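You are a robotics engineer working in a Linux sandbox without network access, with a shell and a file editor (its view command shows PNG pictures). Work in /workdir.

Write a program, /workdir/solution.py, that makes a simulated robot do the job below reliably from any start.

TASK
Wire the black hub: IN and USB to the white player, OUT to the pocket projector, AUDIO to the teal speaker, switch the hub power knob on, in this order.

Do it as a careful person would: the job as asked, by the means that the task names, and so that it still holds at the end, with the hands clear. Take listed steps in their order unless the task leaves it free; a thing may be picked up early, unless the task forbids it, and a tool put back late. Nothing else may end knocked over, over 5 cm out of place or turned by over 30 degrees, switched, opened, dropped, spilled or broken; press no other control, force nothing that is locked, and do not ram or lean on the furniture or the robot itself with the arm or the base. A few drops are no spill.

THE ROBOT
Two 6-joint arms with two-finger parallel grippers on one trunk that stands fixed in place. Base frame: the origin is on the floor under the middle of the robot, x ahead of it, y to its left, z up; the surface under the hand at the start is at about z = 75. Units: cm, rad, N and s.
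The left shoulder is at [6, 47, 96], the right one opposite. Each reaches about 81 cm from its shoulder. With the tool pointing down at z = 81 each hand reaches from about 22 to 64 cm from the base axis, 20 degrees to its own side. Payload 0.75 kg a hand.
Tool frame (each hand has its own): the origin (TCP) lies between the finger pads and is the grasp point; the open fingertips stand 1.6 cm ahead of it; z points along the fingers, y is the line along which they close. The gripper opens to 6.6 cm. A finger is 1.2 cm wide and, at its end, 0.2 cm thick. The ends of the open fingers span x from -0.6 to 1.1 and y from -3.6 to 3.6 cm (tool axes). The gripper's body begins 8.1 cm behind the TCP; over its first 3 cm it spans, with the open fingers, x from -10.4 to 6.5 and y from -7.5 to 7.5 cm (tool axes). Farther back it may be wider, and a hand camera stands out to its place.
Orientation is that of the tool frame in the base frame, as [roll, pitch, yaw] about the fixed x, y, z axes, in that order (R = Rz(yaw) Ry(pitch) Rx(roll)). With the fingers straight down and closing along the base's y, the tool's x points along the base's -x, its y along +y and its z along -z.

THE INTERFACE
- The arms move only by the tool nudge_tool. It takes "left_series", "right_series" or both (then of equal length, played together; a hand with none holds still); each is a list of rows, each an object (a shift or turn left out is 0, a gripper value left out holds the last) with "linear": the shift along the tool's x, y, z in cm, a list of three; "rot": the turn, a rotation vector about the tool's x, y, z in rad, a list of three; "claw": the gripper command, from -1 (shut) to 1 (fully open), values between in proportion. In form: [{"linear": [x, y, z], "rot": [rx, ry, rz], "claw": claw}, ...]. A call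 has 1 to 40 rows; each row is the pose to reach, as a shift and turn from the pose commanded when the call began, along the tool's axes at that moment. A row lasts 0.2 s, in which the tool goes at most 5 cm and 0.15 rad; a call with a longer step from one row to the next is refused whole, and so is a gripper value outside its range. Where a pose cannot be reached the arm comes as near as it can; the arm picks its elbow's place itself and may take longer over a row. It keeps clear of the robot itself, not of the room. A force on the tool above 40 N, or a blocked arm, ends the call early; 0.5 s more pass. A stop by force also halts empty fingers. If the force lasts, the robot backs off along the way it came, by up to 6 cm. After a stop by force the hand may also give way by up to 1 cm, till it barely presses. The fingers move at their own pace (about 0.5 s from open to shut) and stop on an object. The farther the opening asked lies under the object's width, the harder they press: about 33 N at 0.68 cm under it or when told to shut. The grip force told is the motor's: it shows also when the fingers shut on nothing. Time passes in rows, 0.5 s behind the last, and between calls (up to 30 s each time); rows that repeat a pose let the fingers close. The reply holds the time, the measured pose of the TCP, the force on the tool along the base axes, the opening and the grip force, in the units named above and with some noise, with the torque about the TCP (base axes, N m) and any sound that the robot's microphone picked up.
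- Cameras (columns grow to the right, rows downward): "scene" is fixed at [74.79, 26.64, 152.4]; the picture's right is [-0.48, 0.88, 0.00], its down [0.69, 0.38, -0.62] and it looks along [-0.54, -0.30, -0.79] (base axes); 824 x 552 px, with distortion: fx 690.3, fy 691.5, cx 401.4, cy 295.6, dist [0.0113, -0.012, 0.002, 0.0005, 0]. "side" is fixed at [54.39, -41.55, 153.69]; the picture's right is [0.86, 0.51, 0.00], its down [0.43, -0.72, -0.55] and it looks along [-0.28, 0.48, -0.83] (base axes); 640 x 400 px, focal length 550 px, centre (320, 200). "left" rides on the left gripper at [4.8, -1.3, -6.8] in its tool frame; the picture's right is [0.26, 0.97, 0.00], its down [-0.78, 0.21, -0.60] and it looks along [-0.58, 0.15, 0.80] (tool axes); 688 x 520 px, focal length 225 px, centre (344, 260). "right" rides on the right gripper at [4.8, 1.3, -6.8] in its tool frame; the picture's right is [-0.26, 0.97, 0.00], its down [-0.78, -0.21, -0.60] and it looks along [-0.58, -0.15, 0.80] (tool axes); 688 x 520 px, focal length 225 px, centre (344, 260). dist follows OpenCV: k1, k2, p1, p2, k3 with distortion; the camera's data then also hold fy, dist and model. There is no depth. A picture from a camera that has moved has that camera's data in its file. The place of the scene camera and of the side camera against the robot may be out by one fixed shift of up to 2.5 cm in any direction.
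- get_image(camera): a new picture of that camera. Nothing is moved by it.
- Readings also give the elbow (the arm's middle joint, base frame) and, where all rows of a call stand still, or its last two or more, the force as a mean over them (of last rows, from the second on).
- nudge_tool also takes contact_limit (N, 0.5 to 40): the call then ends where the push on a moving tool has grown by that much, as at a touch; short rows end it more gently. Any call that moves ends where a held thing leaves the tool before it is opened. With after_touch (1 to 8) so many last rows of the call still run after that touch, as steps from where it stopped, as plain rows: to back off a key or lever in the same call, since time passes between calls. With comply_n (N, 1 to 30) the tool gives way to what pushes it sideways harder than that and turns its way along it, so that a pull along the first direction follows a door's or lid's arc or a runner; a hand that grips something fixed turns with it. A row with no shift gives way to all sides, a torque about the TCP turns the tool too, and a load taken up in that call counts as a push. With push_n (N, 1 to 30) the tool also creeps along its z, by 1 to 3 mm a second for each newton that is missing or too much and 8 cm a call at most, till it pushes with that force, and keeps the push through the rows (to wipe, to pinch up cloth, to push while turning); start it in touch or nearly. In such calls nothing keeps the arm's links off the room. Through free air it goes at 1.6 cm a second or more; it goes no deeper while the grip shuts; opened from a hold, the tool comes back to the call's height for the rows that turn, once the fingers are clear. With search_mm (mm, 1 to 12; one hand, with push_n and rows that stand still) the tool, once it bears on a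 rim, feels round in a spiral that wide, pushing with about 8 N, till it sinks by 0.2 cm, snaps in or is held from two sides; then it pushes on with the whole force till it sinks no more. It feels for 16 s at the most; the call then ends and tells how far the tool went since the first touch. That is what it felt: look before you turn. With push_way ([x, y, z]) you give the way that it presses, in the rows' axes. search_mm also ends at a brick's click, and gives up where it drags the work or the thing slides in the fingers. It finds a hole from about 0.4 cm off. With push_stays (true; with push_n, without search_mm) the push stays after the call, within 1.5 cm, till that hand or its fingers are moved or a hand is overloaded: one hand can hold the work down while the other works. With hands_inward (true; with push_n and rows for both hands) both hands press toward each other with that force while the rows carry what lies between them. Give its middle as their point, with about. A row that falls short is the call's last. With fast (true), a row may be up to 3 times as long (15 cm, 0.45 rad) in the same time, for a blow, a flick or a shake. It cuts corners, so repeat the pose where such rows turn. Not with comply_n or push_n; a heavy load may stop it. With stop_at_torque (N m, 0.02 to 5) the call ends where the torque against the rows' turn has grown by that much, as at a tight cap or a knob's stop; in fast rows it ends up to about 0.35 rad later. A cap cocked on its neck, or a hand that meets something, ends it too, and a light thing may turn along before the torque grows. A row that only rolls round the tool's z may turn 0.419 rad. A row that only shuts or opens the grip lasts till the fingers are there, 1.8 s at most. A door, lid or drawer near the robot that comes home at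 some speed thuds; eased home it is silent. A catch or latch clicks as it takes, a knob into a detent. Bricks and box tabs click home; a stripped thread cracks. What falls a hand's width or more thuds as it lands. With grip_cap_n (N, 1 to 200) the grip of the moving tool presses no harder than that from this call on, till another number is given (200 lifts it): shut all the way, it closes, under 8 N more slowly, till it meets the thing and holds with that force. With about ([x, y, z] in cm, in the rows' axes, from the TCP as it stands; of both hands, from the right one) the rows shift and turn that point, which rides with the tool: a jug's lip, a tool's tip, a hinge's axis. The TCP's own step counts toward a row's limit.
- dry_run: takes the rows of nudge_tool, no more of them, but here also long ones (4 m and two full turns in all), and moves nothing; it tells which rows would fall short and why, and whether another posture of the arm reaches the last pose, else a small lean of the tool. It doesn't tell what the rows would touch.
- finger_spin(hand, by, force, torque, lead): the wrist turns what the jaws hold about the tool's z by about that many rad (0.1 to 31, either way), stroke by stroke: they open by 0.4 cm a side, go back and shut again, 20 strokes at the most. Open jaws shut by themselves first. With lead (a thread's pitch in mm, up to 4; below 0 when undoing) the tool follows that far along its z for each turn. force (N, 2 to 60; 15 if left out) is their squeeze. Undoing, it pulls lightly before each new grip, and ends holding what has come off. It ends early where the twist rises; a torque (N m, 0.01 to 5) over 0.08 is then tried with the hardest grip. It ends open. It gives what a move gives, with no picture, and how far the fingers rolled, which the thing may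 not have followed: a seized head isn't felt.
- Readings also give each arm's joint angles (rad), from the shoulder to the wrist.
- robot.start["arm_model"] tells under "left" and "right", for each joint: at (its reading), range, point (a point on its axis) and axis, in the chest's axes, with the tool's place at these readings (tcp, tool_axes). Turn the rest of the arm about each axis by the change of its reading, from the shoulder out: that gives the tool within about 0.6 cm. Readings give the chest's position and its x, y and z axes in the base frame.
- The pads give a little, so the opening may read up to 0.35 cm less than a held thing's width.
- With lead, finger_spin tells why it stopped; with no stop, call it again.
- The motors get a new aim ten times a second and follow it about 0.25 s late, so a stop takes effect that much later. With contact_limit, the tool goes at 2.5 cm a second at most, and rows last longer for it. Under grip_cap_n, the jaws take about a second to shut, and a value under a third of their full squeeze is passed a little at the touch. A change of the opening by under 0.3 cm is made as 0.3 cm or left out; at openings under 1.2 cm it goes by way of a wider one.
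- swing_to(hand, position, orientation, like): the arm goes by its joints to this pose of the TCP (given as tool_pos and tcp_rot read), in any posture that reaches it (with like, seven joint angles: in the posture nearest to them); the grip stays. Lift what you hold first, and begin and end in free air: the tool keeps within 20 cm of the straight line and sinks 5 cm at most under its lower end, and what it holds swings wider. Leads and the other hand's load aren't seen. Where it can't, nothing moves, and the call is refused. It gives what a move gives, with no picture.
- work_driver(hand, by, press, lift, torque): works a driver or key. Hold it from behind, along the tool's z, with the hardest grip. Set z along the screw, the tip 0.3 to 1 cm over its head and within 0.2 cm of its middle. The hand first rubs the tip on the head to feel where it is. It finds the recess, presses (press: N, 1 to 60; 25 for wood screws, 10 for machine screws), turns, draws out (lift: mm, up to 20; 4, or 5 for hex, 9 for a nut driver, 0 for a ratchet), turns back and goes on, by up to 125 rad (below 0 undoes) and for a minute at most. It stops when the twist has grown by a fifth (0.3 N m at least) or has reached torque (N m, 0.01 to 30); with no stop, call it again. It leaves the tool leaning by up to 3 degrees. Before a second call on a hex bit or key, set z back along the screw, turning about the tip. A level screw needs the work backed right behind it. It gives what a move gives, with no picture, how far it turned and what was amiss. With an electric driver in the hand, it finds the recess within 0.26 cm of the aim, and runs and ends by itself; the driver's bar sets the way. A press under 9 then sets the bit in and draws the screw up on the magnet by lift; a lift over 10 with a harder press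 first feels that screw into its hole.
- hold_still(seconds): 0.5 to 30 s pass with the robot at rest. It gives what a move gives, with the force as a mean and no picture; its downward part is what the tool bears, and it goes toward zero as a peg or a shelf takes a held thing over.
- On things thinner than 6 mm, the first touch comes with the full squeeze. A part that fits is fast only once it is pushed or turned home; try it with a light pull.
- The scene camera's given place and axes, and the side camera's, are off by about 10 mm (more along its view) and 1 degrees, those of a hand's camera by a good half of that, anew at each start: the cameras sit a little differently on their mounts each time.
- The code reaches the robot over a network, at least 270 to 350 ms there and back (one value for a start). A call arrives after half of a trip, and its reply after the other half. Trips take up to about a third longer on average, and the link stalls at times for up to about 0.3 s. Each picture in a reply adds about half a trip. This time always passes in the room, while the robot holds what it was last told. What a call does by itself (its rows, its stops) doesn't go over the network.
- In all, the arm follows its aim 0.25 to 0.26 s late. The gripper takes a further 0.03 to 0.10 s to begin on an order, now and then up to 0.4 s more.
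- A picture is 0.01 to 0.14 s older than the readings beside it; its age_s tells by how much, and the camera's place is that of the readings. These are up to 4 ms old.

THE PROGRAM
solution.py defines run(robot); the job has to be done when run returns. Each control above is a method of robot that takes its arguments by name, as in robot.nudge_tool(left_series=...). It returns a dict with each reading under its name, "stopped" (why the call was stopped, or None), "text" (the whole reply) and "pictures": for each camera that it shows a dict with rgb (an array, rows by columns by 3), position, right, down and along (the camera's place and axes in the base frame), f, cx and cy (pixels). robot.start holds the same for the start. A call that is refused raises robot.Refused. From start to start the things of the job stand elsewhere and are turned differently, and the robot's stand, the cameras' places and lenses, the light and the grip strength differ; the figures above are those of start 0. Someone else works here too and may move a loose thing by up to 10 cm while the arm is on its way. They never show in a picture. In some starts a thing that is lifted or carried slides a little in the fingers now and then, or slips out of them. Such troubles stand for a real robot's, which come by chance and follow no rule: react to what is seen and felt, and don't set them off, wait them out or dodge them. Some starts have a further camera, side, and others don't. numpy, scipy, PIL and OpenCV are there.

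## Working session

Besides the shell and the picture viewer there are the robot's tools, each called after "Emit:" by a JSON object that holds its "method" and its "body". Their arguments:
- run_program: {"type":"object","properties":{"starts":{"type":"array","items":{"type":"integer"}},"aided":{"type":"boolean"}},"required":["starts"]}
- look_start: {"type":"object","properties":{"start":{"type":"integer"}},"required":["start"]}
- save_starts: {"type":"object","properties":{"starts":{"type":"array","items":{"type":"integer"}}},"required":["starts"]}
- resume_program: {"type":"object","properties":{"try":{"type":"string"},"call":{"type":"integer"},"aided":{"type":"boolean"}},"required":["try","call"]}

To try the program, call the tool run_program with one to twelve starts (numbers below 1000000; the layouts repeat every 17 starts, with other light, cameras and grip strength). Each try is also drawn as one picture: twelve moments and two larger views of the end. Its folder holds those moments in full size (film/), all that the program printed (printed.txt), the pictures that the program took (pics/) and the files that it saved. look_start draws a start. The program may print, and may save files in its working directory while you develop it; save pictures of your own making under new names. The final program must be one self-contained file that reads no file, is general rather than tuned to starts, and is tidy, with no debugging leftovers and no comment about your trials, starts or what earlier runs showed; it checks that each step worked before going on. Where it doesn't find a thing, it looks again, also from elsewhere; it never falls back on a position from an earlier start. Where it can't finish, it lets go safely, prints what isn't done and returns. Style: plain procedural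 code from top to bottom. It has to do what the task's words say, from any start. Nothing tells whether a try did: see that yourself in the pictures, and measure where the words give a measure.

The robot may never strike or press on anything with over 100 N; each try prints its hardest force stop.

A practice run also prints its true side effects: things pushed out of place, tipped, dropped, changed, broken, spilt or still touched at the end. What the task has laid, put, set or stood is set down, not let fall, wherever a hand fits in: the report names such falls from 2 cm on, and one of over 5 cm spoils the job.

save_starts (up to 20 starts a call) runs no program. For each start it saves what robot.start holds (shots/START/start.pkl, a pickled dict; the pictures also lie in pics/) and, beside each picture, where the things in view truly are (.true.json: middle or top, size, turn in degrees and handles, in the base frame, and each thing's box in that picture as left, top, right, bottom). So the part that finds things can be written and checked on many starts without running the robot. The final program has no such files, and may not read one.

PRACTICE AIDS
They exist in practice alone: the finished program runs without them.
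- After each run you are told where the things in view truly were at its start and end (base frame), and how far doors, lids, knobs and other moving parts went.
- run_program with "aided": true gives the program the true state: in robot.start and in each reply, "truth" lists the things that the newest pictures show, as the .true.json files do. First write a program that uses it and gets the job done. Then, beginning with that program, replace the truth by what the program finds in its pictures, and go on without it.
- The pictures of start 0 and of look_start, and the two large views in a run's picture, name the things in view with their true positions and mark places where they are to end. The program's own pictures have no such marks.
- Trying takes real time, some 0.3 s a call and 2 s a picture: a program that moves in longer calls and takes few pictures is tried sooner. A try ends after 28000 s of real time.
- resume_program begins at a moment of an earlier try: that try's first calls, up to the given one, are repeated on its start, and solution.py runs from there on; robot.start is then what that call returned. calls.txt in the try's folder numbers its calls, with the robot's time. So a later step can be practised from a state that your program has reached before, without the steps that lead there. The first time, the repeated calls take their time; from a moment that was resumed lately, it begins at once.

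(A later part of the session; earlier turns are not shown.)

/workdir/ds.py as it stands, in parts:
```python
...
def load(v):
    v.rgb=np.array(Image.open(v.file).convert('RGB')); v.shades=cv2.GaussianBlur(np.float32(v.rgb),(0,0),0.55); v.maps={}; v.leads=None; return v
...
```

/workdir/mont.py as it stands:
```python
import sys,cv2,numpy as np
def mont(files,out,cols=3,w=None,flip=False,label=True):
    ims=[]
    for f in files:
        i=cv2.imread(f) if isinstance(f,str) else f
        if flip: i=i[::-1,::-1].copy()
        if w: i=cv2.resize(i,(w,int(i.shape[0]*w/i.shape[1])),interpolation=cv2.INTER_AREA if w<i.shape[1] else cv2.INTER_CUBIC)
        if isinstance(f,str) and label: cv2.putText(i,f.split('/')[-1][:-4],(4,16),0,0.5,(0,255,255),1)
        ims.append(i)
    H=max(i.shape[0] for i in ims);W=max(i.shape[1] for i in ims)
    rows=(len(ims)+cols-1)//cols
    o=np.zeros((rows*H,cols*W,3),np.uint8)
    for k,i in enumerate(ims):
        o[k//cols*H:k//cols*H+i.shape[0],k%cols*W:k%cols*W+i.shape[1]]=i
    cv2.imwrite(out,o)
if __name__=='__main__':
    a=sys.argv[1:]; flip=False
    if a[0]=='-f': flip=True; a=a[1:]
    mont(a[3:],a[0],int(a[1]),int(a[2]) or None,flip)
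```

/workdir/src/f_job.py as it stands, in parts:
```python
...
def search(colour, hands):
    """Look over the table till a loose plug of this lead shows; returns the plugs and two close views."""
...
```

```bash
cd /workdir; grep -vE "glide|register|off \[|press |place |TEXT stops" runs/031_start258/notes.txt | awk '$1>=76 && $1<=125 || $1>=385' | cut -c1-210
```

```text
77 129s search red ([-5.99 17.15 0.6] rpy [-0 -0 87] 0.98)
81 136s close red ([-6.02 17.15 0.6] rpy [-1 0 88] 0.87) ([-4.38 -2.26 2.14] rpy [6 -35 70] 0.41 RAISED)
81 136s PLAN red player VIDEO direct left [25 0] 1.50 False ([-6.02 17.15 0.6] rpy [-1 0 88] 0.87)
83 144s near ([-6.08 17.12 0.6] rpy [-0 0 88] 0.99) moved [-0.05 -0.03 -0.01] || est-true [0.16 -0.03 0] yaw 88 tilt 90
88 150s down ([-6.04 17.12 0.59] rpy [-0 -0 88] 0.82) moved [0.03 0 -0] || est-true [0.19 -0.03 -0.02] yaw 88 tilt 90
90 151s gripped 1.88 prior [-0.86 -0 1.73] fit [-0.95 -0 1.77] [-0.26 -0 1.02] 0.81 || est-true [0.17 -0.02 0] yaw 89 tilt 90
92 155s held [0.01 0 0.01] [0 -0.4 -0.2] 0.79 [0.09 0.01 -0.03] [0 -0.9 -0.3] 0.81 
94 160s held [-0.01 -0.01 0.05] [0.2 -2.3 -0.4] 0.94 [0.11 -0 -0.01] [0.4 -3.6 -0.6] 0.95 
96 162s held [-0.01 0.01 0.04] [0.2 -2.2 -0.2] 0.93 [0.1 0.02 -0.01] [0.2 -3.3 -0.2] 0.95 
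109 180s TEXT heard: snap
110 181s RESULT player VIDEO snap 18 [0.81 0.79 0.64 0.54 0.49 0.03 -0.02]
114 188s MARK red
116 190s gap player VIDEO [-0 0.04 -0.02] [0.08 0.43 -0.06] 1.00 || est-true [0.25 0.04 -0.01] yaw 0 tilt 90
116 190s MARK white
118 193s search white ([-14.34 14.4 0.55] rpy [-0 -0 76] 0.81) ([-18.42 15.46 0.55] rpy [0 0 76] 0.78)
122 199s close white ([-14.3 14.39 0.56] rpy [0 0 76] 0.88) ([-18.35 15.44 0.56] rpy [-0 0 75] 0.79)
122 199s PLAN white hub USB direct left [25 0] 1.50 False ([-18.35 15.44 0.56] rpy [-0 0 75] 0.79)
124 208s near ([-18.31 15.8 0.58] rpy [-0 -0 76] 0.76) moved [0.04 0.36 0.02] || est-true [0.25 0.3 0.07] yaw 75 tilt 90
386 615s MARK green
388 616s gap speaker AUDIO [-0.04 0.03 0.03] [-0.07 -0.99 -0.9] 0.97 || est-true [0.22 0.03 0.01] yaw 180 tilt 90
388 616s MARK red
390 620s gap hub IN [-0.02 -0 0.02] [0.04 -0.75 0] 0.96 || est-true [0.23 -0 -0] yaw 0 tilt 91
390 620s MARK red
393 629s gap player VIDEO [-0.13 0.02 -0.02] [-0.02 0.84 1.13] 1.00 || est-true [0.12 0.08 0.1] yaw 2 tilt 93
393 629s SHOVE player VIDEO 0.13 {'hand': 'left', 'tilt': np.float64(0.4363323129985824), 'lean': np.float64(0.0), 'back': 4.4, 'reversed': False, 'opening': np.float64(2.8)}
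403 644s RESULT player VIDEO NO 23 [0.09 0 -0.13 -0.24 -0.33]
409 652s gap player VIDEO [-0.15 0.05 0.04] [-0.17 -1.67 -0.15] 1.00 || est-true [0.1 0.05 0.29] yaw 0 tilt 96
409 652s SHOVE player VIDEO 0.15 {'hand': 'left', 'tilt': np.float64(0.4363323129985824), 'lean': np.float64(0.0), 'back': 4.4, 'reversed': False, 'opening': np.float64(2.8)}
421 670s STOPPED stopped in row 3 (left hand): the force on the tool passed its limit at 40 N (the readings are from after the stop); the commanded pose is now the measured one
421 670s TEXT stopped in row 3 (left hand): the force on the tool passed its limit at 40 N (the readings are from after the stop); the commanded pose is now the measured one
421 670s RESULT player VIDEO NO 30 [0.17 0.12 -0.03 -0.16 -0.22 -0.26 -0.04]
423 674s unsure 5 [-3.36 -7.58 -4.87 -9 -5.64 1.88]
424 676s unsure 4 [-6.04 -9.95 16 4.38 -12.75 -1.14]
425 676s gap player VIDEO [-0.2 0.01 0.01] [-0.11 -0.23 1.29] 1.00 || est-true [0.16 0.07 0.3] yaw 2 tilt 96
425 676s MARK white
426 678s unsure 3 [2.93 -2.41 8.25 0.29 -4.23 0.36]
427 678s gap hub USB [0 0.02 -0] [0.18 -0.09 -0.69] 1.00 || est-true [0.25 0.04 -0.01] yaw 0 tilt 90
427 678s MARK white
428 681s unsure 2 [-8.08 8.65 -26.58 4.22 13.38 -15.82]
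429 681s gap player USB [-0.02 0.03 -0.04] [-0.04 1.07 -0.26] 1.00 || est-true [0.23 0.04 -0] yaw 0 tilt 90
429 681s MARK blue
430 684s unsure 1 [11.31 -2.86 0.27 -2.92 10.63 9.15]
431 684s gap hub OUT [0.01 -0.03 0.02] [-0.18 -0.08 0.35] 1.00 || est-true [0.26 -0.04 0.02] yaw 1 tilt 90
431 684s MARK blue
434 692s gap projector VIDEO [-0.01 0.03 -0] [0.3 0.02 0.15] 0.99 || est-true [0.24 0.03 -0] yaw 0 tilt 90
434 692s MARK green
436 695s gap hub AUDIO [-0.03 -0 0.06] [-0 -2.17 0.04] 1.00 || est-true [0.23 -0 0.01] yaw 0 tilt 90
436 695s MARK green
438 698s gap speaker AUDIO [-0.04 0.06 0.05] [-0.07 -1.42 -0.88] 0.97 || est-true [0.22 0.05 0.01] yaw 180 tilt 90
438 698s MARK knob
440 702s knob right [38 34.38] 45.59 [0]
450 722s knob right [38 34.38] -23.21 [69.2]
460 740s knob right [38 34.38] -44.67 [90]
```

```bash
cd /workdir; cat ds.py | head -50; cat > t30.py <<'EOF'
import sys,pickle,numpy as np
from types import SimpleNamespace
d,name=sys.argv[1],sys.argv[2]
D=pickle.load(open('runs/'+d+'/dev.pkl','rb'))
knob=[u for u in D['start']['truth'] if 'knob' in u['name']][0]['centre']
last=None
for v in D['views']:
    ts=[(tuple(np.round(np.array(t['centre'])-[knob[0]-5,knob[1],75],1).tolist()),t['yaw']+90,t.get('tilt')) for t in v['truth'] if t['name'].startswith(name) and t['name'].endswith('plug')]
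    ts=sorted(ts,key=lambda t:t[0][1])
    if len(sys.argv)>3: ts=[t for t in ts if abs(t[0][1]-float(sys.argv[3]))<2 and t[0][0]>-3.5]
    if ts and ts!=last: print(v['n'],v['tag'],v['hand'],ts); last=ts
EOF
python3 t30.py 031_start258 red 16.3; grep -vE "glide|register|off \[|press |place |TEXT stops" runs/031_start258/notes.txt | awk '$1>=150 && $1<=225' | cut -c1-190;  grep -E "press " runs/031_start258/notes.txt | awk '$1>=393 && $1<=425' | cut -c1-190
```

```text
import pickle, glob, numpy as np, cv2, sys, os
from PIL import Image
def load_src(*files):
    g={}; g['note']=lambda *a:None; g['keep']=lambda v:None
    exec(''.join(open('/workdir/src/'+f).read() for f in files), g); return g
from types import SimpleNamespace as NS
np.set_printoptions(precision=2,suppress=True,linewidth=200)
def load(v):
    v.rgb=np.array(Image.open(v.file).convert('RGB')); v.shades=cv2.GaussianBlur(np.float32(v.rgb),(0,0),0.55); v.maps={}; v.leads=None; return v
def views(run, lazy=False):
    d=pickle.load(open(run+'/dev.pkl','rb'))
    files=[f for f in sorted(glob.glob(run+'/pics/*.png'), key=lambda f:int(os.path.basename(f).split('_')[0])) if f.endswith(('left.png','right.png')) and not os.path.basename(f).startswith('000')]
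    files=files[-len(d['views']):]
    tr=d['start'].get('truth'); knob=[u for u in tr if 'knob' in u['name']][0]['centre'] if tr else None
    out=[]
    for v,f in zip(d['views'],files):
        v=NS(**v); v.file=f; v.run=run; assert v.hand in f, (v.hand,f)
        if not lazy: load(v)
        v.plugs=[(t['name'].split()[0],np.array(t['centre'])-[knob[0]-5.2,knob[1],75],np.radians(t['yaw']+90),t.get('tilt')) for t in (v.truth or []) if t['name'].endswith('plug') and t['name'].split()[0] in('red','white','blue','green')]
        out.append(v)
    return out
116 inspect left [((-2.0, 16.3, 4.6), 0.0, 90)]
171 down left [((-2.0, 16.3, 4.4), 0.0, 96)]
174 search left [((-2.0, 16.4, 4.4), -2.0, 94)]
185 down left [((-2.0, 16.4, 4.5), -1.0, 94)]
189 held left [((-2.0, 16.3, 4.5), 0.0, 93)]
191 held left [((-2.0, 16.3, 4.5), 1.0, 93)]
193 held left [((-2.0, 16.2, 4.5), 2.0, 93)]
409 inspect left [((-2.0, 16.3, 4.3), 0.0, 96)]
425 inspect left [((-2.1, 16.2, 4.3), 2.0, 96)]
151 246s TEXT heard: snap
152 247s RESULT hub USB snap 21 [0.8 0.75 0.61 0.56 0.44 0.28 -0.02 -0.05]
156 254s MARK white
158 256s gap hub USB [0.01 0.03 -0.03] [0.24 0.75 -0.11] 1.00 || est-true [0.26 0.03 -0] yaw 0 tilt 89
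158 256s MARK white
160 259s search white ([-8.43 19.14 0.55] rpy [-0 -0 71] 0.79)
164 265s close white ([-8.43 19.15 0.59] rpy [-0 0 71] 0.93) ([3.02 24.84 1.85] rpy [-6 -39 -175] 0.38 RAISED)
164 265s PLAN white player USB direct left [25 0] 1.50 False ([-8.43 19.15 0.59] rpy [-0 0 71] 0.93)
166 273s near ([-8.36 19.46 0.61] rpy [-0 -0 71] 0.62) moved [0.08 0.31 0.02] || est-true [0.29 0.3 0.09] yaw 71 tilt 90
171 280s down ([-8.08 19.74 0.62] rpy [-0 -1 71] 0.24) moved [0.28 0.28 0.01] || est-true [-0.27 -1.21 -0.1] yaw 70 tilt 97
171 280s MISS white the plug is not between the fingers
172 282s MARK white
174 286s search white ([-7.47 21 0.55] rpy [-0 0 67] 0.97)
178 293s close white ([-7.53 21.03 0.6] rpy [0 0 67] 0.94) ([3.12 25.08 2.05] rpy [86 -32 -178] 0.40 RAISED)
178 293s PLAN white player USB direct left [25 0] 2.00 False ([-7.53 21.03 0.6] rpy [0 0 67] 0.94)
180 301s near ([-7.37 21.28 0.62] rpy [0 -0 67] 0.79) moved [0.16 0.25 0.02] || est-true [0.34 0.27 0.12] yaw 67 tilt 90
185 307s down ([-7.5 20.93 0.6] rpy [-0 -0 67] 0.68) moved [-0.13 -0.35 -0.02] || est-true [0.22 -0.08 0.1] yaw 67 tilt 90
187 309s gripped 1.58 prior [-0.97 -0 2.11] fit [-1.09 0.01 2.17] [0.04 -0.04 0.69] 0.67 || est-true [0.21 0.07 -0.05] yaw 67 tilt 90
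189 312s held [0 -0 0.06] [-0.1 -1.8 0.3] 0.70 [0.15 -0 0.21] [0 -8.8 -0.2] 0.67 
191 316s held [-0.01 -0.01 0.03] [-0.1 -1.1 0.1] 0.57 [-0.26 0.02 0.45] [-0.2 -17.1 0.5] 0.46 
193 319s held [-0.01 0.01 0.05] [-0.1 -1.9 0.4] 0.80 [-0.01 -0 0.28] [0 -9.8 -0.4] 0.73 
206 336s TEXT heard: snap
207 338s RESULT player USB snap 18 [0.71 0.69 0.56 0.48 0.19 -0.04 -0.07]
211 345s MARK white
213 346s gap player USB [-0 0.01 -0.05] [0.04 1.66 -0.34] 1.00 || est-true [0.25 0.02 -0] yaw 0 tilt 90
213 346s MARK blue
216 354s search blue ([-8.89 -34.09 0.6] rpy [-0 0 -84] 1.00) ([-4.77 -33.42 0.6] rpy [0 -0 -84] 1.00)
220 360s close blue ([-4.78 -33.36 0.59] rpy [0 -0 -85] 0.94) ([-8.86 -34.03 0.58] rpy [-0 -0 -84] 0.91)
220 360s PLAN blue hub OUT direct right [25 0] 1.50 False ([-8.86 -34.03 0.58] rpy [-0 -0 -84] 0.91)
222 368s near ([-8.81 -34.04 0.56] rpy [0 1 -84] 1.00) moved [0.05 -0.01 -0.02] || est-true [0.29 -0 -0.02] yaw -84 tilt 90
400 640s press 5 0.00 [-0 -0.08 0.16] F [-8 2 1]
401 641s press 12 0.00 [0.13 -0.04 0.18] F [-12 1 1]
402 643s press 18 0.00 [0.24 0.02 0.04] F [-24 5 2]
403 644s press 23 0.00 [0.33 0 0.1] F [-31 6 2]
416 663s press 5 0.00 [-0.12 -0.04 0.06] F [-9 3 2]
417 665s press 12 0.00 [0.03 -0 0.05] F [-15 2 1]
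418 666s press 18 0.00 [0.16 0.02 -0.02] F [-25 5 2]
419 668s press 23 0.00 [0.22 0 -0.01] F [-31 6 2]
420 669s press 27 0.00 [0.26 -0.03 0.01] F [-34 8 2]
421 670s press 30 0.00 [0.04 -0.31 0.01] F [-37 9 2]
```

```bash
cd /workdir; cat pv.py tags.py | head -60; grep -E "glide" runs/031_start258/notes.txt | awk '$1>=165 && $1<=186' | cut -c1-150; python3 pv.py 031_start258 3 520 160-186
```

```text
# pv.py run cols width n1 n2 ...  (views by call number; a-b ranges)
import sys
from ds import *
from mont import mont
run='runs/'+sys.argv[1]; vs=views(run,True); sel=[]
for a in sys.argv[4:]:
    lo,hi=(map(int,a.split('-')) if '-' in a else (int(a),int(a)))
    sel+=[v for v in vs if lo<=v.n<=hi]
ims=[]
for v in sel:
    im=cv2.imread(v.file)[40:400,130:560][::-1,::-1].copy() if not os.environ.get('FULL') else cv2.imread(v.file)[::-1,::-1].copy()
    cv2.putText(im,'%d %s'%(v.n,v.tag),(4,20),0,0.7,(0,255,255),2); ims.append(im)
mont(ims,'v/a.png',int(sys.argv[2]),int(sys.argv[3]) or None); print(len(ims))
import subprocess, sys
from ds import *
vs=views('runs/'+sys.argv[1],True)
tags=sys.argv[4].split(',')
sel=[str(v.n) for v in vs if v.tag in tags][:int(sys.argv[5]) if len(sys.argv)>5 else 99]
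subprocess.run(['python3','pv.py',sys.argv[1],sys.argv[2],sys.argv[3]]+sel)
167 275s glide 2.20 [-0.1 -0.19 0.11] [0 0 0]
168 277s glide 1.20 [0.03 -0.19 0.18] [0.04 0.08 -0.04]
169 278s glide 0.50 [0.24 -0.5 0.53] [0.02 0.19 -0.15]
170 280s glide 0 [0.56 0.05 0.29] [-0.12 0.49 -0.47]
181 303s glide 2.20 [-0.02 -0.14 0.09] [0 0 0]
182 304s glide 1.20 [-0 -0.1 -0.12] [0.01 0.06 -0.03]
183 306s glide 0.50 [-0.04 0.02 -0.01] [0.01 0.11 0.04]
184 307s glide 0 [0.02 0 0.1] [0.03 0.1 0.04]
10
```

View /workdir/v/a.png

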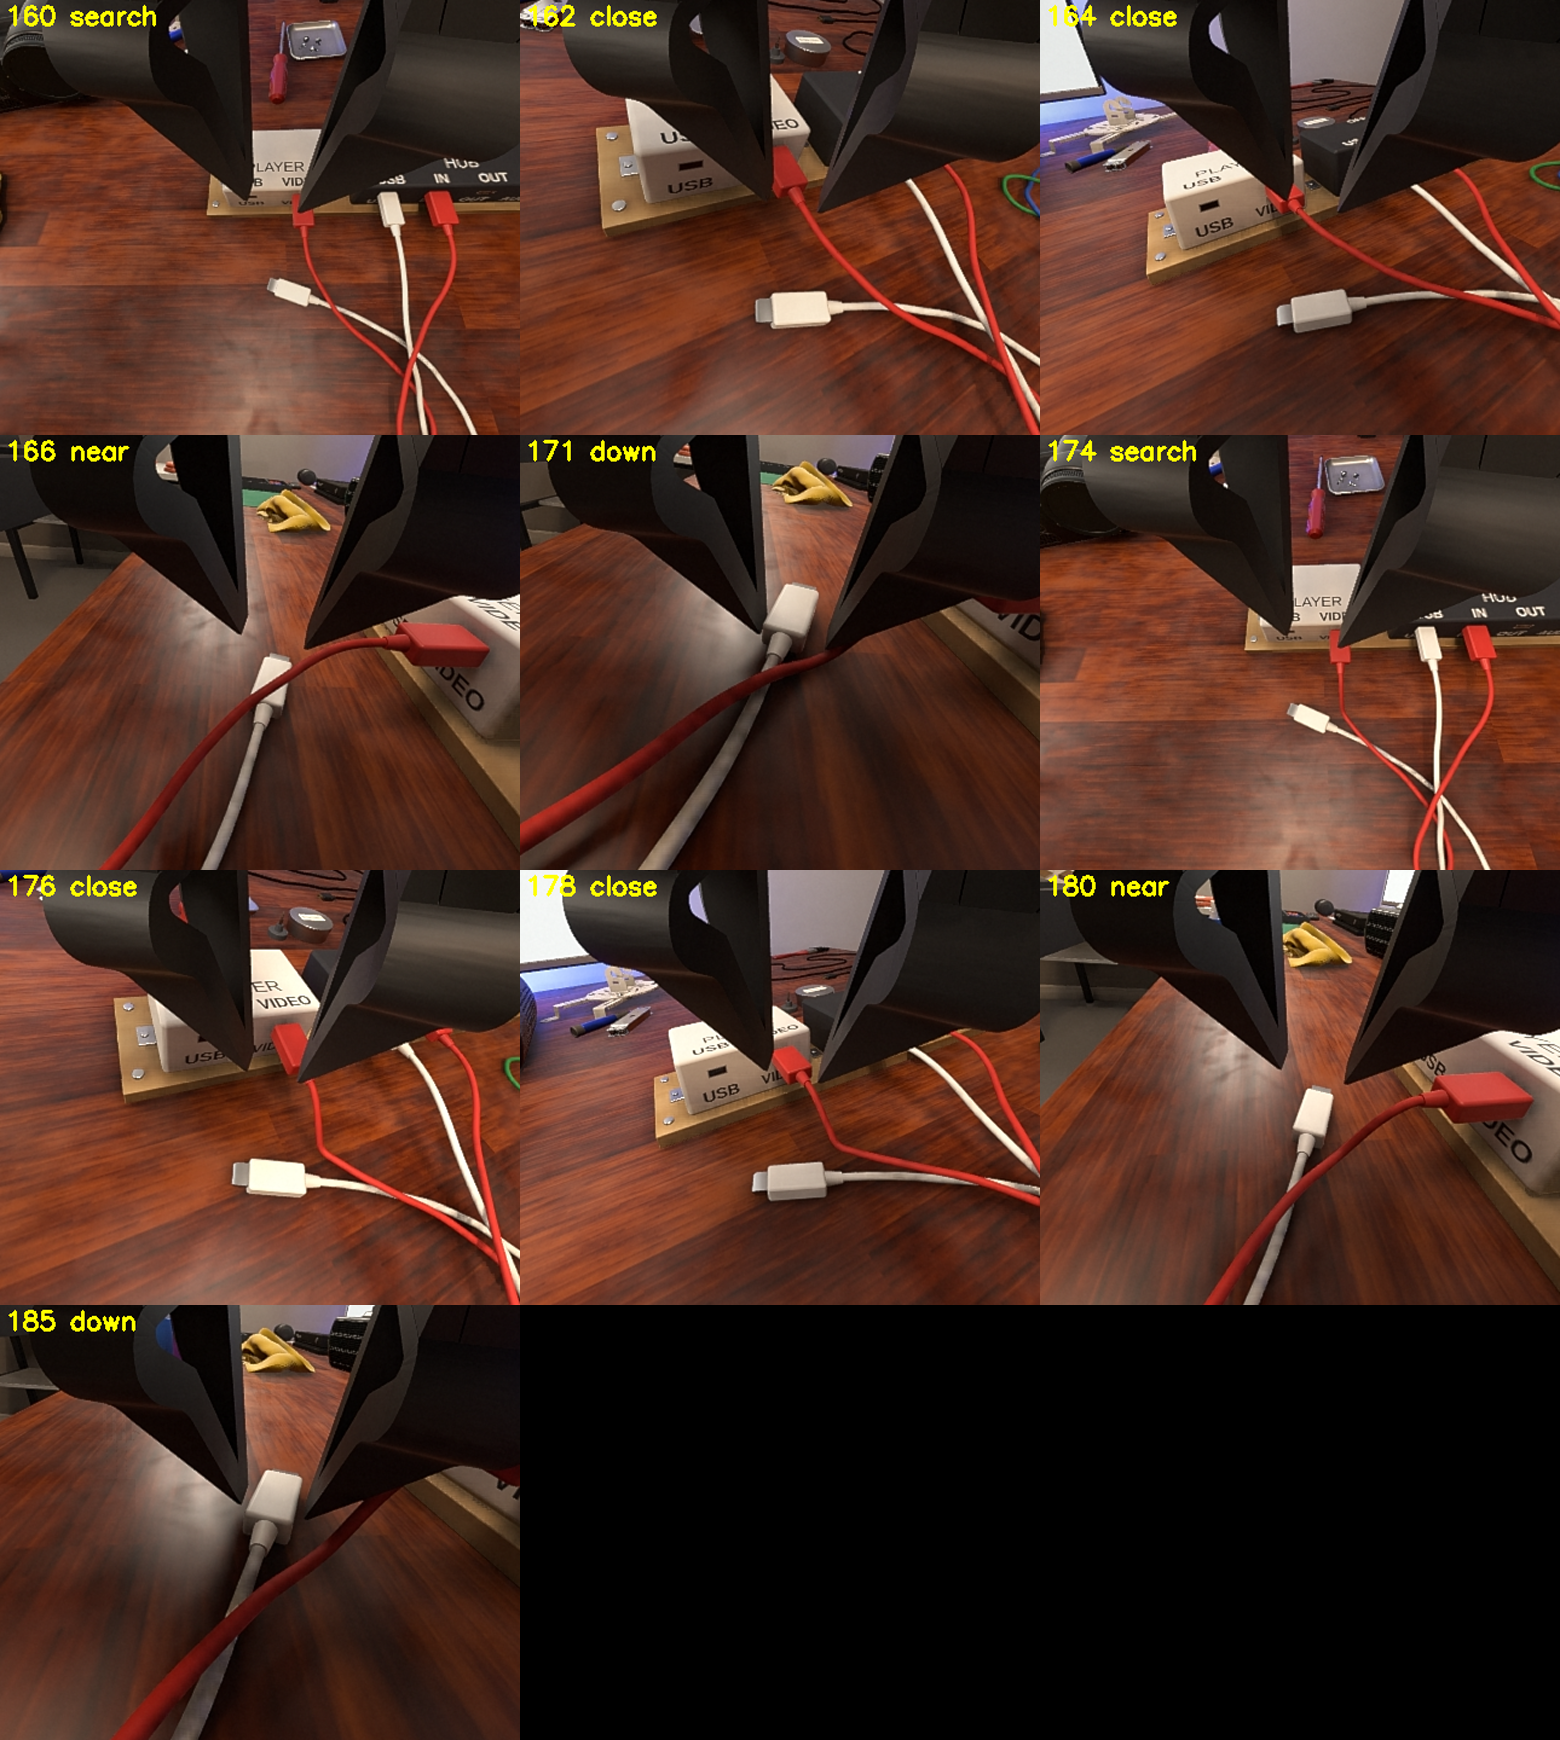

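```bash
cd /workdir; cat > t31.py <<'EOF'
import sys,pickle,glob,re,numpy as np
SY={'hub USB':7.5,'hub IN':2.5,'hub OUT':-2.5,'hub AUDIO':-7.5,'player USB':21.7,'player VIDEO':16.3,'projector VIDEO':-17.5,'speaker AUDIO':-30.5}
for d in sorted(sum((glob.glob('runs/%s_start*'%r) for r in sys.argv[1:]),[])):
    D=pickle.load(open(d+'/dev.pkl','rb'))
    if 'truth' not in D['start']: continue
    knob=[u for u in D['start']['truth'] if 'knob' in u['name']][0]['centre']
    L=open(d+'/notes.txt').read()
    for s,y in SY.items():
        m=re.search(r'^(\d+) \S+ RESULT %s snap'%s,L,re.M)
        if not m: continue
        n0=int(m[1])+4; hist=[]
        for v in D['views']:
            if v['n']<n0: continue
            for t in v['truth']:
                c=np.array(t['centre'])-[knob[0]-5,knob[1],75]
                if t['name'].endswith('plug') and abs(c[1]-y)<1.5 and -4<c[0]<0 and c[2]>3:
                    e=(round(c[0],1),round(c[1]-y,1),round(c[2],1),int((t['yaw']+180)%180-90),t['tilt'])
                    if not hist or hist[-1][1]!=e: hist.append((v['n'],e))
        if not hist: continue
        a=np.array([h[1] for h in hist])
        if np.ptp(a[:,3])>1 or np.ptp(a[:,4])>1 or np.ptp(a[:,0])>0.11:
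            print(d[5:],s,' '.join('%d:%s'%(n,','.join(str(float(x)).rstrip('0').rstrip('.') for x in e)) for n,e in hist[:9]))
EOF
python3 t31.py 017 019 031 | cut -c1-260
```

```text
017_start223 hub IN 75:-2,0,4.7,0,88 94:-2,0,4.7,0,89 96:-2,0,4.6,0,89 117:-2,0,4.6,-1,90 136:-2,0.1,4.6,-1,90
017_start224 hub USB 160:-2,0,4.7,0,88 173:-2,0,4.6,0,89 185:-2,0,4.6,0,90 204:-2,0,4.6,0,91 218:-2,0,4.6,-1,91
017_start225 hub IN 104:-2,0,4.7,0,87 121:-2,0,4.7,0,88 125:-2,0,4.7,0,89 146:-2,0,4.6,-1,90 163:-2,0,4.6,-2,90 188:-2,0,4.6,-1,91
017_start225 player VIDEO 146:-2,0,4.6,0,89 165:-2,0,4.6,1,90 188:-2,0,4.6,0,90 209:-2,0,4.6,0,91
017_start225 projector VIDEO 315:-2,0,4.5,1,92 334:-2,0,4.5,0,92 361:-2,0,4.5,-1,92 378:-2,0,4.5,-1,91 382:-2,0,4.6,-1,91
017_start229 player VIDEO 117:-2,0,4.7,0,87 203:-2,0,4.7,0,88 245:-2,0,4.6,1,89
017_start230 player VIDEO 121:-2,0,4.7,1,88 138:-2,0,4.7,1,89 140:-2,-0.1,4.6,2,89 164:-2,-0.1,4.6,2,90 181:-2,-0.1,4.7,3,86 183:-2,-0.1,4.7,3,87 206:-2,-0.1,4.6,3,89 229:-2,-0.1,4.6,3,90 269:-2,-0.2,4.6,4,90
017_start231 hub USB 167:-2,0,4.7,0,87 184:-2,0,4.7,0,88 209:-2,0,4.6,-1,89
017_start231 hub AUDIO 340:-1.7,0,4.6,-1,90 355:-1.7,0,4.6,0,90 382:-1.7,0,4.6,1,90
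017_start233 hub IN 76:-2,0,4.6,0,89 93:-2,0,4.6,0,90 133:-2,0,4.6,0,91 161:-2,0,4.6,0,90 182:-2,0,4.6,0,91
017_start234 hub IN 76:-2,0,4.6,0,89 118:-2,0,4.6,-1,90 398:-2,-0.1,4.6,2,91
017_start234 hub OUT 246:-2,0,4.7,0,87 263:-2,0,4.7,0,88 267:-2,-0.1,4.7,1,88 289:-2,-0.1,4.6,1,89 334:-2,-0.1,4.6,2,90
017_start235 hub IN 77:-2,0,4.6,1,90 97:-2,0,4.6,-1,90 302:-2,0.1,4.6,-1,90 346:-2,0,4.6,1,90
017_start235 player VIDEO 135:-2,0,4.7,1,88 154:-2,0,4.6,1,89 176:-2,0,4.6,2,90 189:-2,-0.1,4.6,2,90 346:-2,-0.1,4.6,2,91 348:-2,-0.1,4.6,2,90
017_start236 hub IN 77:-2,0,4.7,0,88 94:-2,0,4.7,0,89 96:-2,0,4.6,0,89 120:-2,0,4.6,-1,90 181:-2,0.1,4.6,-1,90
017_start236 hub OUT 271:-2,0,4.7,0,87 289:-2,0,4.7,1,88 314:-2,-0.1,4.6,2,90
019_start240 player VIDEO 118:-2,0,4.6,0,89 137:-2,0,4.6,0,90 139:-2,0,4.6,1,90 174:-2,0,4.5,0,91 178:-2,0,4.6,0,91
019_start240 projector VIDEO 292:-2,0,4.6,0,89 337:-2,0,4.6,-1,90 418:-2,0,4.6,-1,91
019_start241 hub IN 77:-2,0,4.5,0,93 134:-2,0,4.5,0,92 136:-2,0,4.5,-1,92 138:-2,0,4.5,0,92 160:-2,0,4.5,-1,92 195:-2,0,4.6,-1,91 209:-2,0.1,4.6,-2,91 231:-2,0.1,4.6,-2,90
019_start241 hub OUT 274:-2,0,4.5,0,92 317:-2,0,4.6,1,91 380:-2,-0.1,4.6,1,91 410:-2,-0.1,4.6,1,90
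019_start241 player VIDEO 119:-2,0,4.6,0,90 173:-2,0,4.4,0,94 175:-2,0,4.4,0,95 177:-2,-0.1,4.7,2,87 179:-2,0.1,4.6,-3,90 181:-2,0.1,4.6,-2,91 195:-2,0,4.6,0,91 209:-2,0,4.6,1,90 231:-2,0.1,4.6,-3,90
019_start242 hub OUT 282:-2,0,4.7,0,88 301:-2,0,4.7,0,89 303:-2,0,4.6,0,89 325:-2,0,4.6,1,90 370:-2,-0.1,4.6,1,90
019_start242 player VIDEO 133:-2,0,4.7,0,89 152:-2,0,4.6,1,89 154:-2,0,4.6,1,90 218:-2,0,4.6,1,91
019_start243 projector VIDEO 339:-2,-0.1,4.6,1,90 354:-2,0,4.6,1,90 356:-2,0,4.6,0,90 358:-2,0,4.6,-1,90 397:-2,0,4.5,0,92 422:-2,0,4.5,-1,91 439:-2,0,4.6,-1,91 478:-2,0,4.6,-1,90
019_start246 hub IN 76:-2,0,4.7,0,88 93:-2,0,4.6,0,89 118:-2,0,4.6,-1,89 220:-2,0,4.6,-1,90 245:-2,0.1,4.6,-1,90
019_start246 player VIDEO 118:-2,0,4.7,0,88 218:-2,0,4.7,0,89 222:-2,0,4.6,0,89 245:-2,0,4.6,0,90 264:-2,0,4.6,1,90
019_start247 hub USB 256:-2,0,4.6,0,90 282:-2,0,4.6,-1,90 336:-2,0,4.6,-1,91 382:-2,0,4.6,1,91 405:-2,0,4.5,0,91 418:-2,0,4.5,0,92 428:-2,0,4.5,-1,91 441:-2,0,4.5,-1,92 451:-2,0,4.5,-1,91
019_start247 hub IN 80:-2,0,4.6,0,89 99:-2,0,4.6,0,90 122:-2,0,4.6,-1,90 256:-2,0,4.6,0,91 282:-2,0,4.6,-1,90
019_start249 player VIDEO 131:-2,0,4.6,0,89 150:-2,0,4.6,0,90 152:-2,0,4.6,1,90 235:-2,0,4.6,0,90 256:-2,0,4.6,0,91 298:-2,0,4.6,1,90
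019_start252 hub IN 77:-2,0,4.6,-1,90 95:-2,0,4.6,0,91 119:-2,0,4.6,1,91 121:-2,0,4.6,0,91 144:-2,0,4.6,-1,91 286:-2,0,4.6,-1,90
019_start252 hub OUT 286:-2,0,4.7,0,87 301:-2,0,4.7,0,88 303:-2,0,4.7,1,88 305:-2,-0.1,4.6,1,89 329:-2,-0.1,4.6,2,91 350:-2,-0.1,4.6,1,91 375:-2,0,4.5,1,91 392:-2,0,4.5,1,92
019_start253 hub IN 75:-2,0,4.7,0,88 117:-2,0,4.6,-1,89 136:-2,0,4.6,-1,90 159:-2,0.1,4.6,-1,90 345:-2,0.1,4.6,-1,91
019_start254 hub IN 75:-2,0,4.7,0,88 92:-2,0,4.7,0,89 94:-2,0,4.6,0,89 117:-2,0,4.6,-1,90 179:-2,0.1,4.6,-1,90
031_start255 hub OUT 247:-2,0,4.6,0,90 426:-2,0.1,4.5,-3,92
031_start255 projector VIDEO 289:-2,0,4.7,0,88 306:-2,0,4.7,0,89 308:-2,0,4.6,-1,89 335:-2,0,4.6,-1,90
031_start257 hub USB 159:-2,0,4.6,0,89 198:-2,0,4.6,-1,90 228:-2,0,4.6,-1,91 253:-2,0,4.6,0,91 275:-2,0,4.6,-1,91 302:-2,0,4.6,0,91 327:-2,0,4.6,-1,91
031_start257 player VIDEO 118:-2,0,4.6,0,89 137:-2,0,4.6,1,89 139:-2,0,4.6,1,90 198:-2,0,4.6,0,91 213:-2,0,4.6,-1,91 251:-2,0,4.6,0,91 253:-2,0,4.6,1,90 275:-2,0,4.6,0,90 302:-2,0,4.6,1,90
031_start258 hub IN 75:-2,0,4.6,0,89 92:-2,0,4.6,0,90 185:-2,0,4.6,0,91
031_start258 player VIDEO 116:-2,0,4.6,0,90 171:-2,0,4.4,0,96 174:-2,0.1,4.4,-2,94 185:-2,0.1,4.5,-1,94 189:-2,0,4.5,0,93 191:-2,0,4.5,1,93 193:-2,-0.1,4.5,2,93 409:-2,0,4.3,0,96 425:-2.1,-0.1,4.3,2,96
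031_start259 hub IN 75:-2,0,4.7,0,88 94:-2,0,4.7,-1,89 118:-2,0,4.6,-1,89 135:-2,0,4.6,-1,90 137:-2,0.1,4.6,-1,90 160:-2,0.1,4.6,-2,90
031_start259 hub OUT 248:-2,0,4.7,0,88 269:-2,-0.1,4.7,1,89 291:-2,-0.1,4.6,1,89 329:-2,-0.1,4.6,1,90 374:-2,-0.1,4.6,2,90
031_start259 player VIDEO 118:-2,0,4.7,-1,87 135:-2,0,4.7,0,87 137:-2,-0.1,4.7,1,88 139:-2,-0.1,4.7,2,88 160:-2,-0.1,4.6,3,90
031_start260 hub IN 79:-2,0,4.7,0,89 94:-2,0,4.6,0,89 104:-2,0,4.6,0,91 115:-2,0,4.5,0,92
031_start263 hub IN 107:-2,0,4.7,0,87 126:-2,0,4.7,0,88 128:-2,0,4.7,-1,88 251:-2,0,4.7,-1,89 253:-2,0,4.6,-1,89
031_start264 hub USB 185:-2,0,4.6,0,89 204:-2,0,4.6,0,90 238:-2,0,4.6,0,91 294:-2,0,4.5,0,91
031_start264 hub IN 76:-2,0,4.6,0,89 102:-2,0,4.6,0,90 119:-2,0,4.6,-1,90 280:-2,0,4.6,-1,91 466:-2,0,4.6,-1,90
031_start269 hub IN 77:-2,0,4.6,0,90 95:-2,0,4.6,0,91 120:-2,0,4.6,0,90 248:-2,0,4.6,-1,90 307:-2,0,4.6,1,90
031_start269 player VIDEO 120:-2,0,4.6,0,89 141:-2,0,4.6,1,90 305:-2,0,4.6,1,91 309:-2,0,4.6,1,90
031_start270 hub OUT 274:-2,0,4.6,0,89 307:-2,0,4.6,0,90 325:-2,0,4.6,1,90 346:-2,0.1,4.4,-2,95 352:-2.1,0.2,4.5,-4,93 363:-2.2,0.3,4.2,-9,99 366:-2.3,0.3,4.4,-9,95
031_start270 hub AUDIO 555:-1.7,0,4.6,0,90 601:-1.7,0,4.6,1,90 707:-1.7,0,4.6,0,90 730:-1.7,0,4.6,1,91 753:-1.7,0,4.6,1,90 776:-1.7,0,4.6,0,90 822:-1.7,0,4.6,1,91 845:-1.7,0,4.6,0,91 899:-1.7,0,4.6,0,89
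031_start270 projector VIDEO 509:-2,0,4.6,0,90 528:-2,0,4.6,0,91 642:-2,0.1,4.5,-2,91 667:-2,0.1,4.6,-3,91 696:-2,0.1,4.6,-2,91 707:-2,0.1,4.6,-3,90 901:-2,0.1,4.6,-2,90
031_start270 speaker AUDIO 601:-1.7,0,4.6,0,89 642:-1.7,0,4.6,-1,90 707:-1.7,0,4.6,-1,91 899:-1.7,0.1,4.6,-1,90
031_start277 player VIDEO 144:-2,0,4.7,0,88 165:-2,0,4.7,0,89 186:-2,0,4.6,1,90
031_start280 hub OUT 244:-2,0,4.7,0,87 263:-2,0,4.7,1,87 265:-2,0,4.7,1,88 288:-2,-0.1,4.7,1,89
031_start287 hub IN 76:-2,0,4.6,0,91 93:-2,0,4.7,0,88 95:-2,0,4.7,0,89 97:-2,0,4.6,0,89 118:-2,0,4.6,-1,90
031_start287 hub OUT 293:-2,0,4.7,0,88 313:-2,0,4.7,0,89 315:-2,0,4.6,0,89 338:-2,0,4.6,1,90 376:-2,0,4.6,1,91 448:-2,0,4.6,1,90
031_start287 projector VIDEO 338:-2,0,4.6,0,89 376:-2,0,4.6,-1,90 401:-2,0,4.6,0,91 418:-2,0,4.6,0,90 448:-2,-0.1,4.6,1,90
```

```bash
cd /workdir; python3 t30.py 031_start270 blue | awk '$1>=205 && $1<=520' | cut -c1-150 | head -70; grep -E "PLAN|RESULT|MISS|PUTDOWN|PINCH|gripped" runs/031_start270/notes.txt | awk '$1>=205 && $1<=520' | cut -c1-150
```

```text
224 gripped right [((-4.5, -27.0, 0.6), 255.0, 90), ((-9.0, -26.5, 0.6), 262.0, 90)]
234 search right [((-8.3, -19.6, 0.6), -69.0, 90), ((-10.2, -13.4, 1.1), -13.0, 86)]
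248 gripped left [((-8.2, -19.6, 0.6), -69.0, 90), ((-9.7, -13.6, 1.0), -16.0, 84)]
250 held left [((-9.1, -17.0, 7.7), -69.0, 90), ((-6.1, -13.7, 1.7), -33.0, 57)]
252 held left [((-6.7, -8.4, 1.5), -46.0, 71), ((-4.1, -2.5, 8.4), -1.0, 90)]
254 held left [((-7.0, -8.2, 0.7), -52.0, 86), ((-4.3, -2.5, 4.4), -1.0, 92)]
274 inspect left [((-4.4, -7.4, 0.8), -51.0, 82), ((-2.0, -2.5, 4.6), 0.0, 89)]
296 gripped left [((-4.2, -7.4, 1.1), -54.0, 82), ((-2.0, -2.5, 4.6), 0.0, 89)]
307 search right [((-7.2, -6.8, 1.2), -30.0, 69), ((-2.0, -2.5, 4.6), 0.0, 90)]
325 gripped right [((-7.0, -6.9, 1.5), -35.0, 70), ((-2.0, -2.5, 4.6), 1.0, 90)]
335 search right [((-5.3, -4.6, 1.1), 4.0, 73), ((-2.0, -2.5, 4.6), 1.0, 90)]
346 down right [((-5.3, -4.5, 0.7), 4.0, 90), ((-2.0, -2.4, 4.4), -2.0, 95)]
352 search right [((-4.9, -4.0, 1.0), 4.0, 85), ((-2.1, -2.3, 4.5), -4.0, 93)]
363 down right [((-3.7, -3.0, 0.9), -3.0, 90), ((-2.2, -2.2, 4.2), -9.0, 99)]
366 search right [((-4.3, -2.5, 0.9), 3.0, 87), ((-2.3, -2.2, 4.4), -9.0, 95)]
377 down right [((-2.2, -3.8, 2.3), -56.0, 102), ((-3.7, -2.6, 0.7), -6.0, 89)]
379 gripped right [((-2.2, -3.7, 2.9), -61.0, 116), ((-3.8, -2.3, 0.8), 2.0, 88)]
381 held right [((-6.4, -3.8, 10.0), -57.0, 114), ((-8.2, -2.5, 8.0), 2.0, 87)]
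383 held right [((-2.5, -18.5, 10.6), -62.0, 124), ((-4.2, -17.6, 8.3), 1.0, 90)]
385 held right [((-2.3, -18.5, 6.7), -56.0, 121), ((-4.1, -17.6, 4.5), -1.0, 91)]
399 held right [((-2.0, -18.2, 6.9), -78.0, 131), ((-2.9, -16.4, 1.8), -5.0, 80)]
404 inspect right [((-3.4, -21.8, 1.3), -69.0, 85), ((-3.0, -17.0, 1.4), 12.0, 102)]
421 down right [((-2.9, -21.5, 1.0), 221.0, 90), ((-3.0, -16.7, 1.3), 13.0, 102)]
423 gripped right [((-3.0, -21.2, 1.1), 223.0, 87), ((-3.0, -16.6, 1.3), 10.0, 102)]
425 held right [((-6.3, -20.5, 4.6), 184.0, 53), ((-5.6, -16.7, 7.8), 10.0, 102)]
427 held right [((-5.1, -21.5, 5.7), 188.0, 53), ((-4.1, -17.6, 8.2), 1.0, 92)]
429 held right [((-5.0, -21.5, 2.0), 200.0, 55), ((-4.2, -17.6, 4.4), 1.0, 92)]
444 held right [((-4.9, -21.5, 2.0), 201.0, 57), ((-4.2, -17.5, 4.1), 0.0, 91)]
459 held right [((-4.8, -21.5, 1.9), 200.0, 58), ((-4.2, -17.5, 4.1), 1.0, 92)]
473 held right [((-5.0, -21.5, 2.0), 200.0, 56), ((-4.2, -17.5, 4.3), 0.0, 91)]
488 held right [((-4.8, -21.6, 1.9), 197.0, 60), ((-4.1, -17.5, 4.0), 0.0, 94)]
509 inspect right [((-3.1, -21.5, 2.1), 200.0, 52), ((-2.0, -17.5, 4.6), 0.0, 90)]
213 341s PLAN blue hub OUT RELAY right [18 0] 1.50 False ([-9.07 -28.04 1.11] rpy [4 -14 -100] 0.90 RAISED)
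215 351s PLAN blue hub OUT RELAY right [25 0] 1.50 False ([-9.02 -28.09 0.6] rpy [-0 0 -98] 1.00)
224 362s gripped 1.87 prior [-1.04 0 2.08] fit [-1.03 0.1 2.09] [0.16 0.16 -0.19] 0.91 || est-true [0.14 0.19 0] yaw 262 tilt 90
226 367s PUTDOWN [-10.8 -12.6 2.28] [-0 -0]
238 389s PLAN blue hub OUT direct left [35 0] 2.00 False ([-7.52 -21.2 0.58] rpy [-0 -0 -69] 0.91)
248 409s gripped 1.89 prior [-1.15 0 2.49] fit [-1.18 0.16 2.51] [-0.16 -0.13 0.55] 0.86 || est-true [0.31 -0.19 0] yaw -69 tilt 90
268 438s RESULT hub OUT snap 18 [0.8 0.72 0.59 0.48 0.38 0.07 -0.05]
281 461s PLAN blue projector VIDEO RELAY left [18 10.31] 1.50 False ([-3.21 -8.75 0.77] rpy [-2 4 -54] 0.83 RAISED)
290 482s PINCHED 2.03
296 488s gripped 1.93 prior [-1.12 -0 2.03] fit [-1.38 0.14 1.97] [0.6 -1.93 -0.5] 0.95 || est-true [0.37 -0.01 -0.13] yaw -54 tilt 82
298 494s PUTDOWN [-10.88 -7.64 2.3] [-0 -0]
311 520s PLAN blue projector VIDEO direct right [25 20.05] 1.15 False ([-5.58 -7.61 0.53] rpy [1 19 -31] 0.98 RAISED)
319 536s PINCHED 2.14
325 542s gripped 1.93 prior [-0.77 -0 2.05] fit [-1.15 0.09 1.93] [-0.65 -2.49 0.26] 0.85 || est-true [0.32 -0 -0.14] yaw -35 tilt 70
327 548s PUTDOWN [-10.85 -15.59 2.23] [0 -0]
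339 568s PLAN blue projector VIDEO direct right [40 10.31] 2.00 False ([-3.39 -4.46 0.59] rpy [-1 16 3] 0.77 RAISED)
347 583s MISS blue the fingers closed to 0.00 cm
356 597s PLAN blue projector VIDEO direct right [35 8.3] 1.50 False ([-2.93 -3.72 0.98] rpy [25 -1 4] 0.84 RAISED)
363 611s MISS blue the plug is not between the fingers
370 623s PLAN blue projector VIDEO direct right [40 13.2] 1.15 False ([-2.34 -2.4 1.06] rpy [20 -1 2] 0.74 RAISED)
379 639s gripped 1.94 prior [-0.96 -0 1.99] fit [-0.76 0.12 2.18] [-0.5 6.73 -0.83] 0.77 || est-true [0.09 0.05 0.14] yaw 2 tilt 88
396 664s RESULT projector VIDEO NO 9 [1.19 1.14 1.12 1.13]
399 667s MISS blue the plug slipped in the fingers
414 690s PLAN blue projector VIDEO direct right [30 17.27] 2.00 False ([-1.1 -16.88 1.69] rpy [34 -12 3] 0.95 RAISED)
423 706s gripped 1.96 prior [-0.93 0 2.06] fit [-1.13 0.23 2.34] [0.25 1.29 0.29] 0.62 || est-true [0.11 0.06 0.09] yaw 10 tilt 102
441 730s RESULT projector VIDEO NO 12 [0.92 0.91 0.79 0.78 0.74]
456 749s RESULT projector VIDEO NO 12 [0.89 0.86 0.79 0.77 0.75]
470 767s RESULT projector VIDEO NO 9 [0.94 0.87 0.85 0.82]
485 786s RESULT projector VIDEO NO 12 [0.87 0.84 0.76 0.76 0.74]
503 811s RESULT projector VIDEO snap 21 [0.95 0.94 0.76 0.72 0.71 0.7 0.08 0.02]
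515 829s PLAN green hub AUDIO direct right [25 0] 1.50 False ([-16.7 -34.92 0.59] rpy [0 -0 -79] 0.93)
```

```bash
cd /workdir; python3 pv.py 031_start270 4 390 209 215 234 238 277 281 283 307 311 335 339 341 346 352 363 377
```

```text
15
```

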